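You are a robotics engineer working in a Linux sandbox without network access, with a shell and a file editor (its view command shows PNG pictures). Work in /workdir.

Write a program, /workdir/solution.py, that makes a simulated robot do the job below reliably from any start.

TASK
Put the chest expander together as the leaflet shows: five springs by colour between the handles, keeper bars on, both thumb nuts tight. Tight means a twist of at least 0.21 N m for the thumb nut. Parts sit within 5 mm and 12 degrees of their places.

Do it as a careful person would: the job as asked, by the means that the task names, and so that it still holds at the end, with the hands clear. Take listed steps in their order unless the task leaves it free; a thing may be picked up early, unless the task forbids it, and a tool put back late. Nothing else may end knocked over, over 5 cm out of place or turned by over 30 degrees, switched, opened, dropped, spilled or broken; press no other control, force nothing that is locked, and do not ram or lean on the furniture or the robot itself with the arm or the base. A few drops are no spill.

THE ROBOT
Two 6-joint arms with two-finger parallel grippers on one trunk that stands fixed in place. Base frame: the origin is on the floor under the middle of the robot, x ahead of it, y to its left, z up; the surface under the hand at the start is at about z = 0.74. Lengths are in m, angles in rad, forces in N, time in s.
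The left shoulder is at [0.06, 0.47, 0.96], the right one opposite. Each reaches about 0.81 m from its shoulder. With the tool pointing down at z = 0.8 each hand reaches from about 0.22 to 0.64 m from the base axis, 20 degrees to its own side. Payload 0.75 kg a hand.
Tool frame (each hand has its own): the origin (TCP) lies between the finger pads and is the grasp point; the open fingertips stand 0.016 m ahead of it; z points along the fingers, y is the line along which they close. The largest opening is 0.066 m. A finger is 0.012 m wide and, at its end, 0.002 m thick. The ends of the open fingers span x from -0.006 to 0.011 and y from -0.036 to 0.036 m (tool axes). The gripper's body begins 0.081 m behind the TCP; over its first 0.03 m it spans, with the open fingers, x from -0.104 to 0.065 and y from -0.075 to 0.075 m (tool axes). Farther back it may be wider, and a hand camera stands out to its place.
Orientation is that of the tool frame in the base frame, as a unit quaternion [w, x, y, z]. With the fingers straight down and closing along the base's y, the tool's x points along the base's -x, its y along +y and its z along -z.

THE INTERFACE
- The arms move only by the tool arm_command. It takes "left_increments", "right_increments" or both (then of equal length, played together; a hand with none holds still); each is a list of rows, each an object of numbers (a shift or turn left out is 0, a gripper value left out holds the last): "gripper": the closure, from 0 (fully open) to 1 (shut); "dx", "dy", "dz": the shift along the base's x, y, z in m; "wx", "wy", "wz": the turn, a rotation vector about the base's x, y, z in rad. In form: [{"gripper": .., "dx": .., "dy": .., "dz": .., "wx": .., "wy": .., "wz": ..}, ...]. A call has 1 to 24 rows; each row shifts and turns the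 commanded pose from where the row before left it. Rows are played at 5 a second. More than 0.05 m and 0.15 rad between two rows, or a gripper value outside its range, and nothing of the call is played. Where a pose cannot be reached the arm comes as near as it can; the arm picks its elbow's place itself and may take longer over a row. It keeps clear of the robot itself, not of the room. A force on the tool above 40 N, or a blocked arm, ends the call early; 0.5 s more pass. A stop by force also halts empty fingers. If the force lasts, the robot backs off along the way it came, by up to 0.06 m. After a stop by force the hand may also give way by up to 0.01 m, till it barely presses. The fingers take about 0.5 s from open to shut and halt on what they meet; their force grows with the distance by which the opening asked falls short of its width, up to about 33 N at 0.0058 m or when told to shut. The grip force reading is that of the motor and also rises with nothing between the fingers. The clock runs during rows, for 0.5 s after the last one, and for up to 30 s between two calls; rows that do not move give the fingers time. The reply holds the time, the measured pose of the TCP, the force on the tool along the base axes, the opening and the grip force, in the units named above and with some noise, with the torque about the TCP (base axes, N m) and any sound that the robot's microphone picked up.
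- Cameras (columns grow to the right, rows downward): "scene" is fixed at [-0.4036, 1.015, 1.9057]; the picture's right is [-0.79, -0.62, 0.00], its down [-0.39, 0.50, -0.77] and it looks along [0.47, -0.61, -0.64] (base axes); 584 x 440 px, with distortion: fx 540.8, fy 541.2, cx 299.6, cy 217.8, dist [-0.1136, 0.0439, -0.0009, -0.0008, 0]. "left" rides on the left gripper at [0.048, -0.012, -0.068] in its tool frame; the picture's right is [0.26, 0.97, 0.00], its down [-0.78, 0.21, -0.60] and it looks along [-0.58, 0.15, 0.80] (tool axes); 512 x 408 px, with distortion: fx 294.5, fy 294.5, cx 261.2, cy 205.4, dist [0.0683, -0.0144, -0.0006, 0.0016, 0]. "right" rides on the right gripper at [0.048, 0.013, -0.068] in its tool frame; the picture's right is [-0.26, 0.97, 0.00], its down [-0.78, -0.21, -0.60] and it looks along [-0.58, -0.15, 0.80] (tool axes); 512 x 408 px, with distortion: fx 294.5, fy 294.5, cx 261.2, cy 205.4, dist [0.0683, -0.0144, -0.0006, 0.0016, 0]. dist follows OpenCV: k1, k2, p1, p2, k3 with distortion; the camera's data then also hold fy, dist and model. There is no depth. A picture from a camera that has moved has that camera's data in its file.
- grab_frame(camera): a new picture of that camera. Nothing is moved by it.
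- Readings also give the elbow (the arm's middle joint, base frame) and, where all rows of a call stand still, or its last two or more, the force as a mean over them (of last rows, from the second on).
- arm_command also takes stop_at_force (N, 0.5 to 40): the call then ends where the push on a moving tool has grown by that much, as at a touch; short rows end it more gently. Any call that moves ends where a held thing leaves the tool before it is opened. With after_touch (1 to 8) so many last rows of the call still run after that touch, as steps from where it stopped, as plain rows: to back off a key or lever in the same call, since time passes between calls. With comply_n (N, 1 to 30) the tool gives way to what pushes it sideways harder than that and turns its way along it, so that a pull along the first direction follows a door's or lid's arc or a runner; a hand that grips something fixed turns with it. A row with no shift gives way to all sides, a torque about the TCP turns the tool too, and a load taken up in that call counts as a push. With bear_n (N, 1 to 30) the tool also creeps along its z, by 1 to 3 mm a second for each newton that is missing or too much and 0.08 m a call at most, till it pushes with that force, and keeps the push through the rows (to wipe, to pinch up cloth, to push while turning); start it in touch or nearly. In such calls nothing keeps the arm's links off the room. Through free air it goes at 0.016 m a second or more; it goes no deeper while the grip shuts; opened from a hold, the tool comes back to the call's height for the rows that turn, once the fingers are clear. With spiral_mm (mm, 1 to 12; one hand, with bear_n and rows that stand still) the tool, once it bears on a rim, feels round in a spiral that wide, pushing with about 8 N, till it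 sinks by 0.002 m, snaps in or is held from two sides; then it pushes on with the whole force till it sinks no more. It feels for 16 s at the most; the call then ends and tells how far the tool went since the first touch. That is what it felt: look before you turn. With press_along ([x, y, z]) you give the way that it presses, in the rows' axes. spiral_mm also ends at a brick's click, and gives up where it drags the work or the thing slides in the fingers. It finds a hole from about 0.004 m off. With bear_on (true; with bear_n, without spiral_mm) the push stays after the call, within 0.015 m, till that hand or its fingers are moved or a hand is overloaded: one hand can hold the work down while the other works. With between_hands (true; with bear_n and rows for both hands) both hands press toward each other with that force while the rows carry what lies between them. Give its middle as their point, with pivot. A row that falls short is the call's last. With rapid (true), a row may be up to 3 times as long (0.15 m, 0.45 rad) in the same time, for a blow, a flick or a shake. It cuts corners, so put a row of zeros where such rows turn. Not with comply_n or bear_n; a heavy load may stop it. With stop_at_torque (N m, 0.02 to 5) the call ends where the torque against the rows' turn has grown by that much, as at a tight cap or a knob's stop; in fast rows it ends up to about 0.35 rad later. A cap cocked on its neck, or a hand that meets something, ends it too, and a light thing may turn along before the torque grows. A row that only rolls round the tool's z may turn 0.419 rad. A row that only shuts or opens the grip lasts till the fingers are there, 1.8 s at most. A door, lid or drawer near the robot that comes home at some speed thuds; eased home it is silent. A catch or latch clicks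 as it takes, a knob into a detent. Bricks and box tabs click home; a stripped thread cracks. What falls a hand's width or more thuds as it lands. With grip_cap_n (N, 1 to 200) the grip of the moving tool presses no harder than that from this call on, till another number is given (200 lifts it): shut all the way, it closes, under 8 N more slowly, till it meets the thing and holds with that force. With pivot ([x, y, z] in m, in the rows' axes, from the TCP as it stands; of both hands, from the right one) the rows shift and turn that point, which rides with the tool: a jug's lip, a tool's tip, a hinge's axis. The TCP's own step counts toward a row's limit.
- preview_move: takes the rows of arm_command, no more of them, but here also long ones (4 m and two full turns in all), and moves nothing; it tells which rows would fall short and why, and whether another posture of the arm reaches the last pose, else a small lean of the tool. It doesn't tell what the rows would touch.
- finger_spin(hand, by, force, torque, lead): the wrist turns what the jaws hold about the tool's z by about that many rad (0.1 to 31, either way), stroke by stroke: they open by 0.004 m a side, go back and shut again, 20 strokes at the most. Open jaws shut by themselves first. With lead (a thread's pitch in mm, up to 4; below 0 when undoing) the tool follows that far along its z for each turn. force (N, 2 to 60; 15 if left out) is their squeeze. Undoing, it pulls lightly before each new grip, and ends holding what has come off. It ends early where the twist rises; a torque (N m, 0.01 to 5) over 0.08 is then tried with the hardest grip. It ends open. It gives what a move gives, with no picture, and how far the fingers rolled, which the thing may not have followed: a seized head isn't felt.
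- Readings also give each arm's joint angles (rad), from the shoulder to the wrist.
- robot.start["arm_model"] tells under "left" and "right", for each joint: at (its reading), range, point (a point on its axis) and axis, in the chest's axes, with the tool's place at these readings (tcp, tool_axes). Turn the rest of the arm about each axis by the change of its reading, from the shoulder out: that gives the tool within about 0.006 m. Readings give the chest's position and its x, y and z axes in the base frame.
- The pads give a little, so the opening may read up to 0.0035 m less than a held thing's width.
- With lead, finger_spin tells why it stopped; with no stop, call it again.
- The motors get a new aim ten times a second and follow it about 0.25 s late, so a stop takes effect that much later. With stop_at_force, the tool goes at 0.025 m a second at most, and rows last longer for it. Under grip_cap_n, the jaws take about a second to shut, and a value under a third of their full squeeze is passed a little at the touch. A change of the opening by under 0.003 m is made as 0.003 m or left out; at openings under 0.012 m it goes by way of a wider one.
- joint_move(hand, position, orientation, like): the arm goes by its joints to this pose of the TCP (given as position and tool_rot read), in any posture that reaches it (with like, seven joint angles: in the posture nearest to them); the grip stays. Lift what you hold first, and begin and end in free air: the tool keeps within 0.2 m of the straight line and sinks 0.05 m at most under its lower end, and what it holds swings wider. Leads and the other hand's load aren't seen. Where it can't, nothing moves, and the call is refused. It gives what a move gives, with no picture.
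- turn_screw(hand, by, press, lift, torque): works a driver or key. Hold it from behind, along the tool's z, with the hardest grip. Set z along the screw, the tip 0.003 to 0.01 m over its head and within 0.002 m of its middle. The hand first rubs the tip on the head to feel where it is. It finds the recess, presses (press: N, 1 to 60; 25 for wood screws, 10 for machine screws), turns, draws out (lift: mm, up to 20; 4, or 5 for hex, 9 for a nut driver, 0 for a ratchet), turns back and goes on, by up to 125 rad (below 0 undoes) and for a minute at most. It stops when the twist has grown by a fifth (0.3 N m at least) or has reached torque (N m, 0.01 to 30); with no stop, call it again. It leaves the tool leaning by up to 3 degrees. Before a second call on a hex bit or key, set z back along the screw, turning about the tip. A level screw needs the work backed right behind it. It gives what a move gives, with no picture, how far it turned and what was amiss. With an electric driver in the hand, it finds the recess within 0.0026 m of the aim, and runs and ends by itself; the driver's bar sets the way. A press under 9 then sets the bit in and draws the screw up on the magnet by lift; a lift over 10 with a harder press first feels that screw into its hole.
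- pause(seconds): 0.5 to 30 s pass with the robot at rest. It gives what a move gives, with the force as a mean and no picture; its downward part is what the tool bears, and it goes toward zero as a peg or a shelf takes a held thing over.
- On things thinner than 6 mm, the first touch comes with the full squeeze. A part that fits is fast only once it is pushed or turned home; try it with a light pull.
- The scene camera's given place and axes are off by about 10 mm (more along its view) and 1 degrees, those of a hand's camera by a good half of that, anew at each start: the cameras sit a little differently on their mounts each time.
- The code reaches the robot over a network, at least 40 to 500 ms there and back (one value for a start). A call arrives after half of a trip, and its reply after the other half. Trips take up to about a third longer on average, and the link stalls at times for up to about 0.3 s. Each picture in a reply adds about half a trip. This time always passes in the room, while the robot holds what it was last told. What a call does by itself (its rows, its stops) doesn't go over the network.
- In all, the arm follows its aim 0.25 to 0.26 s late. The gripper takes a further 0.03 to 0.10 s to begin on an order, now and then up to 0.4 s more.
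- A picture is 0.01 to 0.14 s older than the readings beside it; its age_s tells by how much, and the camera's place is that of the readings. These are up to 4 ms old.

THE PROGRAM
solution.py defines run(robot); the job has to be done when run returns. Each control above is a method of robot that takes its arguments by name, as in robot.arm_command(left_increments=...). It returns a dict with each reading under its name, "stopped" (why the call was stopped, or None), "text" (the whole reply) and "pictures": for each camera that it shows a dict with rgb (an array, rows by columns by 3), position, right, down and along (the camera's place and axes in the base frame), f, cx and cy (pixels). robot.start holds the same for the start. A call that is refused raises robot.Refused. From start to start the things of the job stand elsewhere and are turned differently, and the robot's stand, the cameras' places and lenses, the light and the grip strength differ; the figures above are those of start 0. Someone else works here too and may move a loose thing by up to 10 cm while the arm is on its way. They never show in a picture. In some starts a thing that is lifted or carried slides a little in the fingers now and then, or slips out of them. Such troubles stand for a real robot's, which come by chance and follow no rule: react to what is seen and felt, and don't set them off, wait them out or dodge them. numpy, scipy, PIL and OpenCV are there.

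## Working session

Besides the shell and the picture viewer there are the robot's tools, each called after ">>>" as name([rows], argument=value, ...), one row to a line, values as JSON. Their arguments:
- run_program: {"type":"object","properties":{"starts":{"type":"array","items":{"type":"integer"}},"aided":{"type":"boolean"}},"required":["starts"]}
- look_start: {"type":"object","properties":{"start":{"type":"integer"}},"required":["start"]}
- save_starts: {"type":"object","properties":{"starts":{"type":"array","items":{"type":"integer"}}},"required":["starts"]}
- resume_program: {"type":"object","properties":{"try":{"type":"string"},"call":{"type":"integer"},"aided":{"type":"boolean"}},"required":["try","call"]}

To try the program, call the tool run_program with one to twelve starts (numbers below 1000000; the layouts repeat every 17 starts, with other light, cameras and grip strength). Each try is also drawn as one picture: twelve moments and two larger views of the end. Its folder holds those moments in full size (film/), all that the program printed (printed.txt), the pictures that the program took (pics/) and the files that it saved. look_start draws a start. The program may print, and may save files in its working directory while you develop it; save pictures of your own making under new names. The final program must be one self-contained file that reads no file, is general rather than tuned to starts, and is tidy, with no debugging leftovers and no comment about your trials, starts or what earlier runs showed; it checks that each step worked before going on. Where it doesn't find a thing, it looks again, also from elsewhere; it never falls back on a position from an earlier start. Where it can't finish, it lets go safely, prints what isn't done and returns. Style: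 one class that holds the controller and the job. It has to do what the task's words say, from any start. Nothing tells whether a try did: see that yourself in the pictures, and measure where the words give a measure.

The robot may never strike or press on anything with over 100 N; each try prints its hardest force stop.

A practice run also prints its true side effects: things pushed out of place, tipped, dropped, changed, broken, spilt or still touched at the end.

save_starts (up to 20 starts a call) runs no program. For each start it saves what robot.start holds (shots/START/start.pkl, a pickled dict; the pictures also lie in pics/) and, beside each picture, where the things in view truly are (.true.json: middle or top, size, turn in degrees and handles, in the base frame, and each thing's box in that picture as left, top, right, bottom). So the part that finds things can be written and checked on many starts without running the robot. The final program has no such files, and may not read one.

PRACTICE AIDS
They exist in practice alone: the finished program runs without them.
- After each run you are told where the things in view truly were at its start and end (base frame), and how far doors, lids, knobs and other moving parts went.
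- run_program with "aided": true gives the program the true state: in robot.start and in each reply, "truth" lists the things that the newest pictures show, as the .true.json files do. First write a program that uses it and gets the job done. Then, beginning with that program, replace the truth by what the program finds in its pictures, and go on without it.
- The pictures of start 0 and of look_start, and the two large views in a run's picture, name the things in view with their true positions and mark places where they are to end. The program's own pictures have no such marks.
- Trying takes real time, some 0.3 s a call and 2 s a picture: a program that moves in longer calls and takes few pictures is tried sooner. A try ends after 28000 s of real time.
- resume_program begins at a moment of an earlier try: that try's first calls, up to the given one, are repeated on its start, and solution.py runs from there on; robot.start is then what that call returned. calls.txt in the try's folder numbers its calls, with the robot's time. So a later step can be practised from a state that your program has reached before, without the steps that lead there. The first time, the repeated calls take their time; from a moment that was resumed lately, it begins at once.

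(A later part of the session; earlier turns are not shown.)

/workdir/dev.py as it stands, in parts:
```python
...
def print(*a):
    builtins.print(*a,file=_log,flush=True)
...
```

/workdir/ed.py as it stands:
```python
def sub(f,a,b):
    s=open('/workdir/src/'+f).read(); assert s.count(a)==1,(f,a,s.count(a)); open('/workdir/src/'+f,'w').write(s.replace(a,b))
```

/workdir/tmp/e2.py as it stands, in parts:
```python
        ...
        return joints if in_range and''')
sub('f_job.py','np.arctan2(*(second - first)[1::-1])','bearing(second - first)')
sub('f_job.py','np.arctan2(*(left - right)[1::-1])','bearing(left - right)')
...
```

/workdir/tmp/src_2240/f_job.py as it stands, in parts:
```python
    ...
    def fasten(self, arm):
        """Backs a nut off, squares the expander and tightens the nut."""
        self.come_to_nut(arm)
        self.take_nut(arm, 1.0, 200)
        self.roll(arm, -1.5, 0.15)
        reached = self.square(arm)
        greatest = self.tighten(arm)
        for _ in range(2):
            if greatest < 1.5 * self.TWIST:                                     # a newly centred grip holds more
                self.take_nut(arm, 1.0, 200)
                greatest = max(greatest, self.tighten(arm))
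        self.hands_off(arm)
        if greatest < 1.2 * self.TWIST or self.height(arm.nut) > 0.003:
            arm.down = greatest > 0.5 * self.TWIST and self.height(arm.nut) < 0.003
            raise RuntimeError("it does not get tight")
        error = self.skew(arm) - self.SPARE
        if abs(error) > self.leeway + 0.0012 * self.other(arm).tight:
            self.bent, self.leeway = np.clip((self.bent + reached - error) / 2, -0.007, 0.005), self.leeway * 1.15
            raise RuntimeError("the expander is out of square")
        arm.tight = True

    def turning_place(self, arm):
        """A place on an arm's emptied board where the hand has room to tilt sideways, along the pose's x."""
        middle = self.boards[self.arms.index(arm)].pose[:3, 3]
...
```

```bash
cd /workdir; python3 - <<'E'
import sys; sys.path.insert(0,'/workdir')
from ed import sub
sub('f_job.py','''        arm.tight = True

''','''        arm.tight = True
        print(f"The {arm.name} thumb nut has taken a twist of {greatest:.2f} N m.")

''')
E
python3 final.py; sed -n 1,330p final_solution.py
```

```text
undefined set()
unknown attributes set() 2046 lines
"""Assembles the chest expander: two handles, five springs, two keeper bars, two thumb nuts.

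The hand cameras fit edge models of the parts. One Kalman filter holds the poses of all parts
together with the errors of both arms, so every picture also calibrates the arm that took it.
Lengths are in metres and angles in radians; the part drawings are in millimetres.
"""
import itertools
from collections import Counter
from functools import partial
from types import SimpleNamespace

import cv2
import numpy as np
from scipy.spatial import ConvexHull
from scipy.spatial.transform import Rotation

TABLE = 0.74                        # height of the table top
BOARD = 0.008                       # thickness of the two boards
JOINTS = [0, 1, 3, 4, 5, 6]         # the readings that belong to real joints
SENSES = 8                          # edge directions that are told apart
HUES = {"orange": (28, 7), "yellow": (47, 10), "blue": (218, 18), "red": (2, 11)}       # and their spread, in degrees
TINTS = list(HUES) + ["dark", "steel", "pale"]
TIP = np.array([0.004, 0, 0.016])   # the middle between the fingertips in the tool frame
EYES = np.array([(-0.12, 0, 0), (0.12, 0, 0)])          # of a spring
HOLES = np.array([(0, -0.03, 0), (0, 0.03, 0)])         # points that steer a keeper bar
WHOLE = SimpleNamespace(low=np.array([-0.218, -0.072, 0]), high=np.array([0.218, 0.072, 0]))     # the expander
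MAP_CORNER, MAP_SIZE, MAP_PITCH = np.array([0.1, -0.9]), (200, 450), 0.004     # the map of the table


# ---------------------------------------------------------------------------------- geometry

def turn(vector):
    return Rotation.from_rotvec(vector).as_matrix()


def frame(position=(0, 0, 0), rotation=(0, 0, 0)):
    """A 4 x 4 pose from a position and a rotation vector or matrix."""
    pose = np.eye(4)
    pose[:3, :3] = rotation if np.ndim(rotation) == 2 else turn(np.array(rotation, float))
    pose[:3, 3] = position
    return pose


def flat(x, y, z, yaw=0.0):
    return frame((x, y, z), (0, 0, yaw))


def inverse(pose):
    return frame(-pose[:3, :3].T @ pose[:3, 3], pose[:3, :3].T)


def carry(pose, points):
    return np.asarray(points) @ pose[:3, :3].T + pose[:3, 3]


def step(six):
    return frame(six[:3], six[3:])


def twist(pose):
    return np.r_[pose[:3, 3], Rotation.from_matrix(pose[:3, :3]).as_rotvec()]


def adjoint(pose):
    """Carries a small twist (shift, turn) out of the given frame."""
    rotation = pose[:3, :3]
    return np.block([[rotation, np.cross(pose[:3, 3], rotation.T).T], [np.zeros((3, 3)), rotation]])


def bearing(vector):
    return np.arctan2(vector[..., 1], vector[..., 0])


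def yaw_of(pose):
    return bearing(pose[..., :3, 0])


def wrap(angle, period=2 * np.pi):
    return (angle + period / 2) % period - period / 2


def spread(*sigmas):
    return np.diag(np.square(sigmas))


# ------------------------------------------------------------------------------- part models

def box(xs, ys, zs, bevel=0.0):
    ranges = np.array([xs, ys, zs], float)
    inner = ranges + [bevel, -bevel]
    return np.array([corner for k in range(3) for corner in itertools.product(
        *[ranges[i] if i == k else inner[i] for i in range(3)])])


def lathe(axis, centre, profile, sides=24):
    """Rings about a coordinate axis, given as (place along it, radius)."""
    angle = np.arange(sides) * 2 * np.pi / sides
    rings = [np.c_[np.full(sides, at), radius * np.cos(angle), radius * np.sin(angle)] for at, radius in profile]
    return np.roll(np.vstack(rings), axis, axis=1) + centre


def shape(solids, rims=(), tints=(), length=None, spacing=1.5, crease=60, period=np.pi):
    """Samples the edges of convex solids and the rims of holes. Tints are coloured spots on top;
    the period is the turn after which the thing looks alike, 0 for a round one."""
    edges, planes = [], []
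    for corners in solids:
        corners = np.unique(corners, axis=0) * 1e-3
        hull = ConvexHull(corners)
        normals = hull.equations[:, :3]
        planes.append(np.unique(hull.equations.round(6), axis=0))
        for i, k in np.argwhere(hull.neighbors > np.arange(len(normals))[:, None]):
            first, second = normals[i], normals[hull.neighbors[i, k]]
            if first @ second < 0.9998:
                edges.append((*corners[np.delete(hull.simplices[i], k)], first, second, first + second,
                              first @ second < np.cos(np.radians(crease))))
    for ring in rims:
        ring, up = ring * 1e-3, np.cross(ring[1] - ring[0], ring[2] - ring[1])
        edges += [(a, b, up, up, ring.mean(0) - a, True) for a, b in zip(ring, np.roll(ring, 1, axis=0))]
    samples = []
    for a, b, *rest in edges:
        count = max(1, round(np.linalg.norm(b - a) * 1e3 / spacing))
        samples += [(a + (b - a) * (k + 0.5) / count, (b - a) / count, *rest) for k in range(count)]
    points, runs, first, second, outward, sharp = map(np.array, zip(*samples))
    weights = np.ones(len(points))
    if length is not None:
        weights[np.abs(runs[:, length]) < 0.95 * np.linalg.norm(runs, axis=1)] = 2.5
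    spots = [(*spot, TINTS.index(tint)) for tint, places in tints for spot in places]
    spots = np.array(spots, float).reshape(-1, 4)
    return SimpleNamespace(points=points, runs=runs, first=first, second=second, outward=outward, sharp=sharp,
                           weights=weights, trust=weights, planes=planes, period=period, angle=0, low=points.min(0),
                           high=points.max(0), spots=spots[:, :3] * 1e-3, tints=spots[:, 3].astype(int))


def handle_shape(barred=False):
    """Origin under the stud, x toward the springs, y along the bar; with or without its keeper bar."""
    solids = [box((-11.6, 11.6), (-71.7, 71.7), (0, 10), 0.8),
              lathe(1, (-85.15, 0, 13.25), [(-60.9, 10.5), (-35, 12.55), (0, 12.87), (35, 12.55), (60.9, 10.5)]),
              lathe(2, (0, 0, 0), [(10, 2.9), (32, 2.9), (33, 2.1)], 16)]
    if barred:
        solids.append(box((-10, 10), (-70, 70), (12.5, 21.5)))
    else:
        solids += [lathe(2, (0, y, 0), [(10, 2.6), (20.3, 2.6), (21.8, 1.7)], 16) for y in (-56, -28, 28, 56)]
    holes = [lathe(2, (0, y, 0), [(21.5, 3.32)], 16) for y in (-56, -28, 28, 56) if barred]
    for side in (1, -1):
        solids.append(lathe(1, (-85.15, 0, 13.25), [(side * 60.9, 12.73), (side * 71, 12.73)]))
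        solids.append(np.array([(x, side * y, z) for y in (61.4, 70.6)
                                for x, z in ((-10.6, 0.5), (-10.6, 9.67), (-77, 22.35), (-77, 1))]))
    dark = [(-7, y, 10.1) for y in range(-60, 61, 20)] + [(x, y, 9 - x / 5) for x in (-30, -60) for y in (-66, 66)]
    steel = [(x, y, 21.5) for x in (-5, 5) for y in range(-42, 43, 28) if barred]
    orange = [(-85, y, 26.2) for y in range(-50, 51, 10)]
    model = shape(solids, holes, [("orange", orange), ("dark", dark), ("steel", steel)], period=2 * np.pi)
    if barred:
        model.trust = np.where((model.points[:, 2] > 0.012) & (model.points[:, 0] > -0.0102), 0.15, 1)     # it has play
    return model


def spring_shape(colour):
    """Origin in the middle, x along the spring, the eyes level."""
    solids, rims = [lathe(0, (0, 0, 0), [(-35, 7.5), (35, 7.5)])], []
    for end in (1, -1):
        solids += [lathe(0, (0, 0, 0), [(end * 35, 6.43), (end * 96.35, 6.43), (end * 103.4, 2.6)]),
                   lathe(2, (end * 120, 0, 0), [(-1.25, 8), (1.25, 8)]),
                   box(sorted((end * 103.4, end * 112.6)), (-3.1, 3.1), (-1.25, 1.25))]
        rims.append(lathe(2, (end * 120, 0, 0), [(1.25, 4.2)], 16))
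    model = shape(solids, rims, [(colour, [(x, 0, 7.5) for x in range(-30, 31, 6)])], length=0)
    x, y, z = np.abs(model.points.T) * 1e3
    model.weights[(x > 35.1) & (x < 103.5)] = 0.15                          # the ribbed coils have no clear outline
    model.weights[(x > 103.5) & (model.points[:, 2] < 1e-3)] = 0            # only the eyes' upper faces stand out
    model.weights[(x > 103.3) & (x < 113) & (y < 3)] = 0                    # no seams where the solids meet
    model.weights[(x > 34.9) & (x < 35.1) & (np.hypot(y, z) < 7)] = 0
    return model


def keeper_shape(on_side):
    """Origin under the middle, y along the bar, which lies flat or stands on its narrow side."""
    if on_side:
        x, z, rims = 4.5, 20, [lathe(0, (0, 0, 10), [(side * 4.5, 3.32)], 16)[::side] for side in (1, -1)]
    else:
        x, z, rims = 10, 9, [lathe(2, (0, 0, 0), [(9, 3.32)], 16)]
    holes = [rim + (0, y, 0) for rim in rims for y in range(-56, 57, 28)]
    steel = [(side * x / 2, y, z) for side in (1, -1) for y in range(-42, 43, 28)]
    model = shape([box((-x, x), (-70, 70), (0, z))], holes, [("steel", steel)], length=1)
    if on_side:                                                             # its sides mirror the table
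        _, y, z = np.abs(model.points.T) * 1e3
        model.angle, model.weights = np.pi / 2, np.select([z < 0.1, (z > 19.9) & (y > 69.9)], [0.05, 6], 1)
        model.trust = model.weights
    return model


def nut_shape(angle):
    """A nut that rests with its top tipped so far toward x. Origin on the ground under the middle of its disc."""
    def rings(profile, sides):
        return lathe(2, (0, 0, -10), profile, sides) @ turn((0, angle, 0)).T

    solids = [rings([(3.5, 7.5), (5, 13.64), (14.8, 13.64)], 36), rings([(0, 7.5), (3.5, 7.5)], 24)]
    middle = np.array([0, 0, -np.vstack(solids)[:, 2].min()])
    holes = [rings([(14.8, 2.96)], 16) + middle, rings([(0, 2.96)], 16)[::-1] + middle]
    face = rings([(14.8, 9) if angle < 1 else (4.2, 10.6) if angle > 2 else (10, 13.64)], 8)
    model = shape([solid + middle for solid in solids], holes, [("yellow", face[face[:, 2] > 0.1] + middle)],
                  period=2 * np.pi * (np.sin(angle) > 0.1))
    model.angle, model.middle = angle, middle[2]
    radius = np.linalg.norm(np.cross(model.points * 1e3 - middle, (np.sin(angle), 0, np.cos(angle))), axis=1)
    model.weights = np.select([radius < 4, radius < 13], [5, 0.3], 1)       # its hole tells which way up it is
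    return model


def board_shape(tint, rails):
    """Origin under the middle, x along the long side."""
    bare = [(x, y, 8) for x in (-80, -40, 0, 40, 80) for y in (-63, -21, 21, 63)]
    if not rails:
        bare = [(x, y, 8) for x in (-138, -70, 0, 70, 138) for y in (-98, 0, 98) if abs(x) > 100 or y]
    solids = [box((-145, 145), (-105, 105), (0, 8))] + [box((x - 6, x + 6), (-99, 99), (7, 18)) for x in rails]
    model = shape(solids, tints=[(tint, bare)], spacing=3)
    model.weights *= np.isin(np.round(model.points[:, 2] * 1e3, 2), (8, 18))        # only the upper edges stand out
    return model


def finger_solids(width):
    """The tapering ends of both fingers in the tool frame."""
    section = [(8.87, 0, 1.7, 16), (-1.12, 0, 1.7, 16), (16.3, 3.83, 18.7, -22), (-28.7, 7.66, 35.7, -60)]
    return [np.array([(x, side * (width * 500 + y), z) for x, *ys, z in section for y in ys]) for side in (1, -1)]


def finger_shape(width):
    """Only the outline that stands out against the background, and the hollow in each finger's inner face."""
    def mirrored(points):
        return [np.array([(x, side * (width * 500 + y), z) for x, y, z in points[::side]]) for side in (1, -1)]

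    dark = np.vstack(mirrored([(4, 0, 12), (12, 4, 0), (-4, 1, 4)]))
    hollows = mirrored([(2.7, 1.8, -2.1), (-12.9, 6.1, -45), (11.2, 6.1, -45)])
    model = shape(finger_solids(width), hollows, [("dark", dark)], crease=179)
    x, y, z = model.points.T
    inner = (x < -0.002) & (np.abs(y) < width / 2 + 0.006)
    model.weights *= (z > -0.016) | (inner | model.sharp) & (z > -0.04)
    model.trust = model.weights * np.where(model.sharp, 0.2, 1)             # in dim light the hollows hardly show
    return model


def hand_shape(width):
    """All of a gripper that may hide something."""
    sections = ((-14, 16, 3.5, 19, -19), (-22, 29, 5, 27, -33), (-30, 34, 7, 34, -50), (-40, 34, 9, 42, -80))
    roots = [np.array([(x, side * (width * 500 + y), z) for *xy, z in sections for x in xy[:2] for y in xy[2:]])
             for side in (1, -1)]
    return shape(finger_solids(width) + roots + [box((-104, 65), (-75, 75), (-200, -81))], spacing=50)


def grown(model, margin):
    """The model's bounds with a margin."""
    return SimpleNamespace(low=model.low - margin, high=model.high + margin)


def ground_plan(model, pose):
    """The four corners of the model's bounds on the table."""
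    (x0, y0, _), (x1, y1, _) = model.low, model.high
    return carry(pose, [(x0, y0, 0), (x1, y0, 0), (x1, y1, 0), (x0, y1, 0)])[:, :2]


def hidden(model, eye, points, grow=-1.5e-4):
    """Which points the model hides from the eye; all in the model's frame."""
    hit = np.zeros(len(points), bool)
    for planes in model.planes:
        room = grow - planes[:, :3] @ eye - planes[:, 3]
        rate = (points - eye) @ planes[:, :3].T
        share = room / np.where(np.abs(rate) < 1e-12, 1e-12, rate)
        hit |= np.where(rate < 0, share, 0).max(1) < np.minimum(np.where(rate >= 0, share, 1).min(1), 1)
    return hit


def outline(model, eye):
    """The samples on the silhouette and on the creases that face the eye."""
    sight = eye - model.points
    first, second = (model.first * sight).sum(1) > 0, (model.second * sight).sum(1) > 0
    return np.flatnonzero(((first != second) | (first & model.sharp)) & (model.weights > 0))


# ---------------------------------------------------------------------------------- pictures

def white_balance(image):
    """The gain for each colour that makes the picture's greyish parts, mostly the table, a middle grey."""
    value = image.max(2)
    grey = (np.ptp(image, axis=2) < 0.3 * value) & (value > 0.45 * np.percentile(value, 70))
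    return 125 / np.median(image[grey], axis=0)


def prepare(image, valid, gains):
    """The gradients of a balanced picture and its cues: one map for each edge direction and each tint."""
    smooth = cv2.GaussianBlur(image, (0, 0), 0.7)
    gx, gy = cv2.Scharr(smooth, -1, 1, 0) / 32, cv2.Scharr(smooth, -1, 0, 1) / 32
    xx, xy, yy = (np.einsum("ijk,ijk->ij", a, b) for a, b in ((gx, gx), (gx, gy), (gy, gy)))
    energy = xx + yy + 1e-6
    grain = float(np.sqrt(np.median(energy[valid]))) if valid.any() else 1.0
    strength = energy / (energy + (5 + 2 * grain) ** 2)
    cos, sin = (xx - yy) / energy, 2 * xy / energy
    cues = [strength * np.maximum(cos * float(np.cos(a)) + sin * float(np.sin(a)), 0) ** 2
            for a in np.arange(SENSES) * 2 * np.pi / SENSES]
    hue, saturation, value = cv2.split(cv2.cvtColor(smooth.clip(0) / 255, cv2.COLOR_RGB2HSV))
    raw_hue, _, exposure = cv2.split(cv2.cvtColor(smooth.clip(0) / gains, cv2.COLOR_RGB2HSV))
    glare = np.clip((exposure - 220) / 18, 0, 1)            # an overexposed colour is paler and needs no balancing
    hue = hue + glare * wrap(raw_hue - hue, 360)
    vivid = np.clip((saturation - 0.38) / 0.1 + 2 * glare, 0, 1) * np.clip((value - 0.08) / 0.1, 0, 1)
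    cues += [vivid * np.exp(-0.5 * (wrap(hue - middle, 360) / (width * (1 + glare))) ** 2)
             for middle, width in HUES.values()]
    cues += [np.clip(margin / 0.1, 0, 1) for margin in (
        0.47 - value, np.minimum(value - 0.25, 0.5 - saturation), np.minimum(value - 0.48, 0.45 - saturation))]
    return SimpleNamespace(image=image, valid=valid, gx=gx, gy=gy, grain=grain, cues=np.array(cues), blurred={})


def blurred_cues(view, sigma):
    """The cues, widened so that a near miss still scores; what is out of sight counts little."""
    if sigma not in view.blurred:
        maps = np.array([cv2.GaussianBlur(cue, (0, 0), sigma) for cue in view.cues * view.valid])
        maps[:SENSES] = np.minimum(maps[:SENSES] * max(1.0, 0.7 * sigma), 1)
        maps[:, ~view.valid] = 0.25
        view.blurred[sigma] = maps
    return view.blurred[sigma]


def project(view, points):
    return points[..., :2] / np.maximum(points[..., 2:], 1e-3) * view.lens[0, 0] + view.lens[:2, 2]


def pixels(view, points):
    """Rows and columns of points in the camera's frame, kept within the picture."""
    places = np.rint(project(view, points)).astype(int).clip(0, np.array(view.valid.shape[::-1]) - 1)
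    return places[..., 1], places[..., 0]


def image_edges(view, model, pose, chosen):
    """Camera points, pixel places, pixel normals and pixel lengths of the chosen samples."""
    points = carry(pose, model.points[chosen])
```

```bash
cd /workdir; sed -n 331,700p final_solution.py
```

```text
    places = project(view, points)
    runs = project(view, points + model.runs[chosen] @ pose[:3, :3].T) - places
    lengths = np.linalg.norm(runs, axis=1) + 1e-9
    return points, places, np.c_[-runs[:, 1], runs[:, 0]] / lengths[:, None], lengths


def sense_of(normals):
    return np.rint(bearing(normals) / np.pi * SENSES).astype(int) % SENSES


def edge_rates(view, pose, points, normals):
    """Pixels that each edge moves along its normal for a small twist of the model."""
    depth = points[:, 2]
    rates = np.c_[normals, -(normals * points[:, :2]).sum(1) / depth] * (view.lens[0, 0] / depth)[:, None]
    rates = rates @ pose[:3, :3]
    return np.c_[rates, np.cross(carry(inverse(pose), points), rates)]


def nearest_edges(view, places, normals, reach):
    """Offset and strength of the likeliest edge along each normal."""
    along = np.arange(-reach - 1, reach + 1.01, 0.5)
    grid = (places[:, None] + along[None, :, None] * normals[:, None]).astype(np.float32)
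    gx, gy = (cv2.remap(g, grid[..., 0], grid[..., 1], cv2.INTER_CUBIC) for g in (view.gx, view.gy))
    nx, ny = normals.T[:, :, None, None]
    across, aside = np.linalg.norm(gx * nx + gy * ny, axis=2), np.linalg.norm(gy * nx - gx * ny, axis=2)
    before, here, after = across[:, :-2], across[:, 1:-1], across[:, 2:]
    peak = (here >= before) & (here > after) & (here > 1.5 * aside[:, 1:-1]) & (here > 1 + 1.5 * view.grain)
    offsets = along[1:-1] + 0.25 * (before - after) / np.minimum(before - 2 * here + after, -1e-6)
    strengths = peak * here / (here + 8)
    best = (strengths * np.exp(-0.5 * np.minimum(offsets / (0.6 * reach), 30) ** 2)).argmax(1)
    rows = np.arange(len(places))
    return np.where(peak[rows, best], offsets[rows, best], 0), strengths[rows, best]


def search(view, model, pose, doubt, chosen, spots, random):
    """The pose near the expected one that best matches the cues, by sampling ever more narrowly."""
    points, _, normals, lengths = image_edges(view, model, pose, chosen)
    rates = edge_rates(view, pose, points, normals)
    blur = np.sqrt(np.mean(((rates @ doubt) * rates).sum(1)))
    if blur < 0.8:
        return pose
    share = lengths * model.weights[chosen]
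    picked = np.searchsorted(np.cumsum(share) / share.sum(), (np.arange(120) + 0.5) / 120)
    probes = np.vstack([model.points[chosen[picked]], model.spots[spots]]).astype(np.float32)
    layers = np.r_[sense_of(normals[picked]), SENSES + model.tints[spots]]
    weights = np.r_[np.full(120, 1 / 120), np.full(len(spots), 0.4 / max(len(model.spots), 1))]
    values, axes = np.linalg.eigh(doubt)
    root = axes * np.sqrt(values.clip(0))
    count = int(np.clip(150 * blur, 300, 2500))
    best, scale = np.zeros((1, 6)), 1.2
    while blur * scale > 0.6:
        tries = np.vstack([best, best[random.integers(len(best), size=count)] + scale * random.normal(size=(count, 6))])
        moves = tries @ root.T
        rotations = (pose[:3, :3] @ turn(moves[:, 3:])).astype(np.float32)
        moved = probes @ rotations.transpose(0, 2, 1) + carry(pose, moves[:, :3]).astype(np.float32)[:, None]
        cues = blurred_cues(view, 1 if blur * scale < 4 else 2.5 if blur * scale < 12 else 5)
        scores = cues[(layers, *pixels(view, moved))] @ weights - 0.004 * np.square(tries).sum(1)
        best, scale = tries[np.argsort(-scores)[:max(6, count // 40)]], scale * 0.6
    return pose @ step(root @ best[0])


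def refine(view, model, pose, expected, doubt, chosen):
    """Fits the samples to the nearest edges. Gives the pose, what the picture tells of it, and the support."""
    prior = np.zeros((7, 7))
    prior[:6, :6], prior[6, 6] = np.linalg.inv(doubt + 1e-12 * np.eye(6)), 1 / 0.3 ** 2
    swell = 0.0
    for reach in (4, 3, 3, 2, 2, 1.5, 1.5):
        points, places, normals, lengths = image_edges(view, model, pose, chosen)
        rates = edge_rates(view, pose, points, normals)
        rates = np.c_[rates, np.sign((rates[:, :3] * model.outward[chosen]).sum(1))]
        offsets, strengths = nearest_edges(view, places + swell * rates[:, 6:] * normals, normals, reach)
        weights = strengths * np.minimum(lengths / 3, 1) * np.minimum(model.trust[chosen], 1)
        weights /= (1 + (offsets / (0.5 * reach)) ** 2) ** 2 * 0.5 ** 2
        info, pull = rates.T @ (rates * weights[:, None]), rates.T @ (weights * offsets)
        change = np.linalg.solve(info + prior, pull + prior @ np.r_[twist(inverse(pose) @ expected), -swell])
        pose, swell, pull = pose @ step(change[:6]), swell + change[6], pull - info @ change
    # All outlines may look a little too wide or too narrow; that freedom is taken out of the result.
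    link = info[:6, 6] / (info[6, 6] + prior[6, 6])
    pull = pull[:6] - link * (pull[6] - prior[6, 6] * swell)
    info = info[:6, :6] - np.outer(link, info[6, :6])
    middle = np.average(points, axis=0, weights=lengths)
    lever = adjoint(frame(carry(inverse(pose), middle)))
    floor = lever @ spread(*[1e-4 + 5e-4 * middle[2]] * 3, *[0.002] * 3) @ lever.T
    soften = np.linalg.inv(np.eye(6) + info @ floor)
    near = np.maximum(1.0, 3.5e-4 * view.lens[0, 0] / points[:, 2])
    matched = (strengths > 0) & (np.abs(offsets) < near)
    likeness, trusted = (np.average(matched, weights=lengths * w[chosen]) for w in (model.weights, model.trust))
    return SimpleNamespace(pose=pose, info=soften @ info, pull=soften @ pull,
                           likeness=likeness, support=max(likeness, trusted))


def from_above(view, camera, height, corner, size, pitch):
    """The picture as a map of a level plane: columns along x and rows along y from the corner."""
    plane = inverse(camera) @ np.array([[pitch, 0, corner[0]], [0, pitch, corner[1]], [0, 0, height], [0, 0, 1]])
    warp = dict(M=view.lens @ plane[:3], dsize=size, flags=cv2.INTER_LINEAR | cv2.WARP_INVERSE_MAP)
    ahead = np.add.outer(np.arange(size[1]) * plane[2, 1], np.arange(size[0]) * plane[2, 0]) + plane[2, 2] > 0.02
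    return cv2.warpPerspective(view.image, borderMode=cv2.BORDER_REPLICATE, **warp), \
        (cv2.warpPerspective(view.valid.astype(np.float32), **warp) > 0.99) & ahead


def match(cues, model, pitch):
    """Best score and heading of the model's top view at every place of a map of cues."""
    chosen = outline(model, np.array([1e-3, 1e-3, 10.0]))
    chosen = chosen[~hidden(model, np.array([1e-3, 1e-3, 10.0]), model.points[chosen])]
    share = np.linalg.norm(model.runs[chosen, :2], axis=1) * model.weights[chosen]
    chosen = chosen[np.searchsorted(np.cumsum(share) / share.sum(), (np.arange(60) + 0.5) / 60)]
    probes = np.vstack([model.points[chosen], model.spots])
    weights = np.r_[np.full(60, 1 / 60), np.full(len(model.spots), 0.6 / len(model.spots))].astype(np.float32)
    pad = int(np.linalg.norm(probes, axis=1).max() / pitch) + 2
    rows, columns = cues.shape[1:]
    padded = np.pad(cues, ((0, 0), (pad, pad), (pad, pad)), constant_values=0.25)
    best, heading = np.zeros((2, rows, columns), np.float32)
    for yaw in np.arange(0, max(model.period, 0.01), np.radians(4)):
        rotation = turn((0, 0, yaw))
        runs = model.runs[chosen] @ rotation.T
        layers = np.r_[sense_of(np.c_[-runs[:, 1], runs[:, 0]]), SENSES + model.tints]
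        total = np.zeros((rows, columns), np.float32)
        for layer, weight, (x, y, _) in zip(layers, weights, np.rint(probes @ rotation.T / pitch).astype(int) + pad):
            total += weight * padded[layer, y:y + rows, x:x + columns]
        heading[total > best] = yaw
        best = np.maximum(best, total)
    return best, heading


# -------------------------------------------------------------------------------- kinematics

def chain(arm, joints):
    """The tool's pose at these joint angles, and the twist that each joint gives it."""
    pose, pivots, axes = np.eye(4), [], []
    for point, axis, rotation in zip(arm.points, arm.axes, turn(arm.axes * (joints - arm.zero)[:, None])):
        pivots.append(carry(pose, point))
        axes.append(pose[:3, :3] @ axis)
        pose = pose @ frame(point - rotation @ point, rotation)
    return pose @ arm.home, np.hstack([np.cross(pivots, axes), axes]).T


def solve(arm, goal, joints):
    """The joint angles near the given ones that put the tool at the goal, or None."""
    for _ in range(40):
        pose, twists = chain(arm, joints)
        gap, rates = twist(inverse(pose) @ goal), adjoint(inverse(pose)) @ twists
        if np.abs(gap).max() < 1e-5:
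            return joints
        change = np.linalg.solve(rates.T @ rates + 1e-6 * np.eye(6), rates.T @ gap)
        joints = joints + change * min(1, 0.4 / np.abs(change).max())
        joints[2] = max(joints[2], 0.25)
    return None


def downward(position, yaw, tilt=0.0, lean=0.0):
    """A tool pose with the fingers down and its x along the heading. They tilt toward its -x and lean sideways."""
    return flat(*position, yaw) @ frame(rotation=(np.pi + lean, 0, 0)) @ frame(rotation=(0, -tilt, 0))


def strain(arm, poses):
    """A quick measure of how hard these tool poses are for an arm, there and somewhat higher; infinite if too hard."""
    wrist = poses[..., :3, 3] - 0.2 * poses[..., :3, 2] - arm.points[1] - arm.shift
    radius = np.hypot(wrist[..., 0], wrist[..., 1])
    stretch = np.hypot(radius, np.maximum(np.abs(wrist[..., 2]), np.abs(wrist[..., 2] + 0.08)))
    roll = np.abs(wrap(yaw_of(poses) - bearing(wrist) + np.pi))
    cost = np.maximum(stretch - 0.56, 0) * 8 + np.maximum(0.3 - radius, 0) * 5 + 0.02 * roll ** 2
    return np.where((stretch < 0.596) & (radius > 0.2) & (roll < 2.75), cost, np.inf)


def holds(places, leans=(0,), tilts=(0, 0.17, 0.32, 0.45, -0.17, -0.32)):
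    """Tool poses in a part's frame. A place is (middle of the fingertips, heading, width, cost, is it round)."""
    found = []
    for place, tilt, lean in itertools.product(places, tilts, leans):
        tip, yaw, width, cost, is_round = place
        tip = np.array(tip) * 1e-3 + (0, 0, 0.004 * abs(tilt) + 0.002 * abs(lean))
        found.append(SimpleNamespace(pose=downward(tip, yaw, tilt, lean) @ frame(-TIP), width=width * 1e-3,
                                     tilt=tilt, lean=lean, round=is_round,
                                     cost=cost + abs(tilt) * (1.5 if tilt < 0 else 1) + 4 * abs(lean)))
    return found


def inside(model, points, grow):
    return any(((points @ planes[:, :3].T + planes[:, 3]).max(1) < grow).any() for planes in model.planes)


def raised(pose, height):
    return frame((0, 0, height)) @ pose


class Expander:
    """The controller and the job."""

    PLAY = np.array([1.2, 1.2, 1.5, 2.0, 2.0, 2.5]) * 1e-3     # slack between a motor and its link
    BAND = np.array([5, 13, 9.5, 3, 2, 3]) * 1e-3              # first guess of how far each joint trails its aim
    SAG = np.array([0, -12, -6, 0, -6, 0]) * 1e-3               # and of how far it hangs off its aim
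    OPEN = 0.066
    NUT = np.array([0.0025, 0, 0.021])                          # the foot of a nut that is turned, in the tool frame
    TWIST = 0.21                                                # N m that make a nut tight
    STIFFNESS = 25.0                                            # of the wrist's roll, in N m for a radian
    SPARE = 0.0007                                              # the skew that tightening the second nut takes back
    CLEAR = TABLE + 0.1                                         # the TCP's least height on the way

    def __init__(self, robot):
        self.robot, self.reply = robot, robot.start
        self.random = np.random.default_rng(0)
        self.doubt, self.site, self.undone = np.zeros((0, 0)), None, [("the whole expander", None, None)]
        self.tries = Counter()
        self.leeway, self.bent = 0.003, -0.002      # the skew that passes, and the one to hold while tightening
        self.arms = self.left, self.right = self.new_arm("left", 1), self.new_arm("right", -1)
        handle, quarter = handle_shape(), np.pi / 2
        self.bars = keeper, on_side = keeper_shape(False), keeper_shape(True)
        handle.holds = holds([((0, y, 3), yaw, 23.2, 0, False) for y in (14, -14) for yaw in (quarter, -quarter)]
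                             + [((-85, 0, 9), yaw, 25.6, 0.15, True) for yaw in (quarter, -quarter)], (0, 0.15, -0.15))
        keeper.holds = holds([((0, 0, 3), yaw, 20, 0, False) for yaw in (quarter, -quarter)],
                             (0, 0.15, -0.15, 0.28, -0.28, 0.36, -0.36))
        on_side.holds = holds([((0, 0, 10), yaw, 9, 0, False) for yaw in (quarter, -quarter)], (0, 0.15, -0.15))
        self.attitudes = [nut_shape(angle) for angle in (0, 0.7, quarter, np.pi)]
        for nut in self.attitudes:
            height = max(nut.middle - 6.5, 2.5)
            nut.holds = holds([((1.5 * np.cos(yaw), 1.5 * np.sin(yaw), height), yaw, 27.2, 0, False)
                               for yaw in np.arange(0, 6, np.pi if nut.period else np.pi / 6)])
            nut.slanted, = holds([((-2, 0, max(nut.middle - 6, 1.8)), np.pi, 27.2, 0, False)], tilts=[-0.6])
        self.barred = handle_shape(barred=True)
        self.barred.holds = [hold for hold in handle.holds if hold.round]
        self.handles = [self.new_part("handle", handle, 0.004, 0.012) for _ in range(2)]
        self.springs = [self.new_part(colour + " spring", spring_shape(colour), 0.019, 0.0)
                        for colour in ("yellow", "blue", "red", "blue", "yellow")]
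        for spring in self.springs:
            spring.model.holds = holds([((end * x, 0, -3.5), (1 - end) * quarter, 12.9, cost, True)
                                        for x, cost in ((90, 0), (50, 0.4)) for end in (1, -1)],
                                       (0, 0.12, -0.12, 0.24, -0.24, 0.38, -0.38), (0, 0.17, 0.32, 0.45, -0.17))
        self.boards = [self.new_part(tint + " board", board_shape(tint, rails), 0.0, BOARD)
                       for tint, rails in (("pale", ()), ("dark", (-120, 120)))]
        self.keepers = [self.new_part("keeper bar", keeper, 0.007, 0.009) for _ in range(2)]
        self.nuts = [self.new_part("thumb nut", self.attitudes[0], 0.007, 0.013) for _ in range(2)]
        self.parts = self.boards + self.handles + [self.springs[k] for k in (2, 1, 3, 0, 4)] + self.keepers + self.nuts

    # ------------------------------------------------------------------------------ the filter

    def new_state(self, sigmas):
        first = len(self.doubt)
        self.doubt = np.pad(self.doubt, (0, len(sigmas)))
        self.doubt[first:, first:] = spread(*sigmas)
        return slice(first, first + len(sigmas))

    def new_arm(self, name, side):
        start = self.robot.start
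        model, picture = start["arm_model"][name], start["pictures"][name]
        chest = frame(start["chest position"], np.transpose(start["chest axes"]))
        axes = np.array(model["axis"])[JOINTS] @ chest[:3, :3].T
        arm = SimpleNamespace(
            name=name, side=side, zero=np.array(model["at"])[JOINTS], limits=np.array(model["range"])[JOINTS],
            points=carry(chest, np.array(model["point"])[JOINTS]), axes=axes / np.linalg.norm(axes, axis=1)[:, None],
            home=chest @ step(twist(frame(model["tcp"], np.transpose(model["tool_axes"])))),
            joints=np.array(start[name + "_joint angles"])[JOINTS], width=start[name + "_grip_width"],
            offsets=np.zeros(6), play=np.zeros(6), shift=np.zeros(3), band=self.BAND, bias=self.SAG,
            gains=None, calibrated=False, part=None, shut=False, adrift=True, down=False, tight=False, drag=None,
            at_offsets=self.new_state([0.04] * 6), at_play=self.new_state(self.PLAY),
            at_shift=self.new_state([0.004] * 3), at_mount=self.new_state([0.005] * 3 + [0.008] * 3))
        arm.aim = arm.joints + self.SAG
        camera = frame(picture["position"], np.transpose([picture[axis] for axis in ("right", "down", "along")]))
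        arm.mount = inverse(chain(arm, arm.joints)[0]) @ step(twist(camera))
        arm.lens = np.array([[picture["f"], 0, picture["cx"]], [0, picture["f"], picture["cy"]], [0, 0, 1]])
        true_lens = arm.lens + np.diag([0, picture["fy"] - picture["f"], 0])
        arm.grid = cv2.initUndistortRectifyMap(true_lens, np.array(picture["dist"], float), None, arm.lens,
                                               picture["rgb"].shape[1::-1], cv2.CV_32FC1)
        return arm

    def new_part(self, name, model, height, rim):
        """height: its usual place over the table; rim: that of its outline over its own origin."""
        return SimpleNamespace(at=self.new_state([0.0] * 6), name=name, kind=name.split()[-1], model=model,
                               height=height, rim=rim, home=None, pose=None, holder=None, missing=False)

    @staticmethod
    def tool(arm):
        """Where the tool truly is."""
        return frame(arm.shift) @ chain(arm, arm.joints + arm.offsets + arm.play)[0]

    def tool_rates(self, arm):
        rates = np.zeros((6, len(self.doubt)))
        twists = adjoint(frame(arm.shift)) @ chain(arm, arm.joints + arm.offsets + arm.play)[1]
        rates[:, arm.at_offsets], rates[:, arm.at_play], rates[:3, arm.at_shift] = twists, twists, np.eye(3)
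        return rates

    def camera(self, arm):
        return self.tool(arm) @ arm.mount

    def place(self, part):
        """Where a part is in the room; part.pose is in the tool's frame while a hand holds it."""
        return self.tool(part.holder) @ part.pose if part.holder else part.pose

    def place_rates(self, part):
        rates = self.tool_rates(part.holder) if part.holder else np.zeros((6, len(self.doubt)))
        if part.at:
            rates[:, part.at] = adjoint(self.place(part))
        return rates

    def in_camera(self, arm, part):
        """The part's pose in an arm's camera, and how that changes with the state."""
        camera, place, rates = self.camera(arm), self.place(part), self.tool_rates(arm)
        rates[:, arm.at_mount] = adjoint(camera)
        return inverse(camera) @ place, adjoint(inverse(place)) @ (self.place_rates(part) - rates)

    def correct(self, change):
        for arm in self.arms:
            arm.offsets, arm.play = arm.offsets + change[arm.at_offsets], arm.play + change[arm.at_play]
            arm.shift, arm.mount = arm.shift + change[arm.at_shift], arm.mount @ step(change[arm.at_mount])
        for part in self.parts:
            if part.pose is not None:
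                part.pose = part.pose @ step(change[part.at] * (1, 1, 1, 1, 1, part.model.period > 0))

    def fuse(self, expect, measured, info, pull=0.0):
        """Updates the filter with a measured pose; expect() gives the filter's own idea of it, with rates."""
        total = np.zeros(len(self.doubt))
        for _ in range(3):
            expected, rates = expect()
            gain = self.doubt @ rates.T @ np.linalg.inv(np.eye(6) + info @ rates @ self.doubt @ rates.T)
            change = gain @ (info @ (twist(inverse(expected) @ measured) + rates @ total) + pull)
            self.correct(change - total)
            total = change
        self.doubt = self.doubt - gain @ info @ rates @ self.doubt
        self.doubt = (self.doubt + self.doubt.T) / 2

    def absorb(self, reply):
        """Takes in the readings of a reply. A joint that has moved has a new slack."""
        self.reply = reply
        for arm in self.arms:
            joints = np.array(reply[arm.name + "_joint angles"])[JOINTS]
            travel = np.abs(joints - arm.joints)
            arm.joints, arm.width = joints, reply[arm.name + "_grip_width"]
            kept = np.exp(-travel / 0.03)
            arm.play = arm.play * kept
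            self.doubt[arm.at_play] *= kept[:, None]
            self.doubt[:, arm.at_play] *= kept
            self.doubt[arm.at_play, arm.at_play] += np.diag((1 - kept ** 2) * self.PLAY ** 2)
            self.doubt[arm.at_offsets, arm.at_offsets] += np.eye(6) * 0.001 ** 2 * max(*travel[:5], 0.1 * travel[5])
        return reply

    @staticmethod
    def shaken(part, shift, rise):
        """The doubt of a part whose rim may have gone so far sideways and so far up or down."""
        radius = (part.model.high - part.model.low).max() / 2
        roll = min(shift * 50, 0.4) if part.kind == "spring" else rise / radius
        return spread(shift, shift, rise, roll, rise / radius, min(shift / radius, 0.4))

    @staticmethod
    def slid(part, amount):
        """The doubt of a held part that may have slid along the pads or turned between them."""
        lever = adjoint(inverse(part.pose) @ frame(TIP))
        most = [1, 0.0005, 1, 1 if part.holder.hold.round else 0.008, 1, 0.015]
        return lever @ spread(*np.minimum(amount * np.array([0.001, 0.0004, 0.001, 0.03, 0.03, 0.012]), most)) @ lever.T

    def shake(self, parts, shift, rise=0.0):
        for part in parts:
            self.doubt[part.at, part.at] += self.shaken(part, shift, rise)

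    def forget(self, part, pose, doubt=0.0):
        """Gives a part a new pose that owes nothing to what was known of it."""
        self.doubt[part.at], self.doubt[:, part.at] = 0, 0
        self.doubt[part.at, part.at], part.pose, part.holder = doubt, pose, None

    def hand_over(self, part, holder):
        """From now on the part moves with the holder's tool, or with nothing."""
        place, rates = self.place(part), self.place_rates(part)
        part.holder, part.pose = holder, inverse(self.tool(holder)) @ place if holder else place
        change = np.eye(len(self.doubt))
        change[part.at] = adjoint(inverse(place)) @ (rates - (self.tool_rates(holder) if holder else 0))
        self.doubt = change @ self.doubt @ change.T

    # ---------------------------------------------------------------------------------- seeing

    def picture(self, arm):
        """A picture of a hand's camera, taken at rest and undistorted."""
        self.call("pause", seconds=0.5)
        image = self.robot.grab_frame(camera=arm.name)["pictures"][arm.name]["rgb"].astype(np.float32)
```

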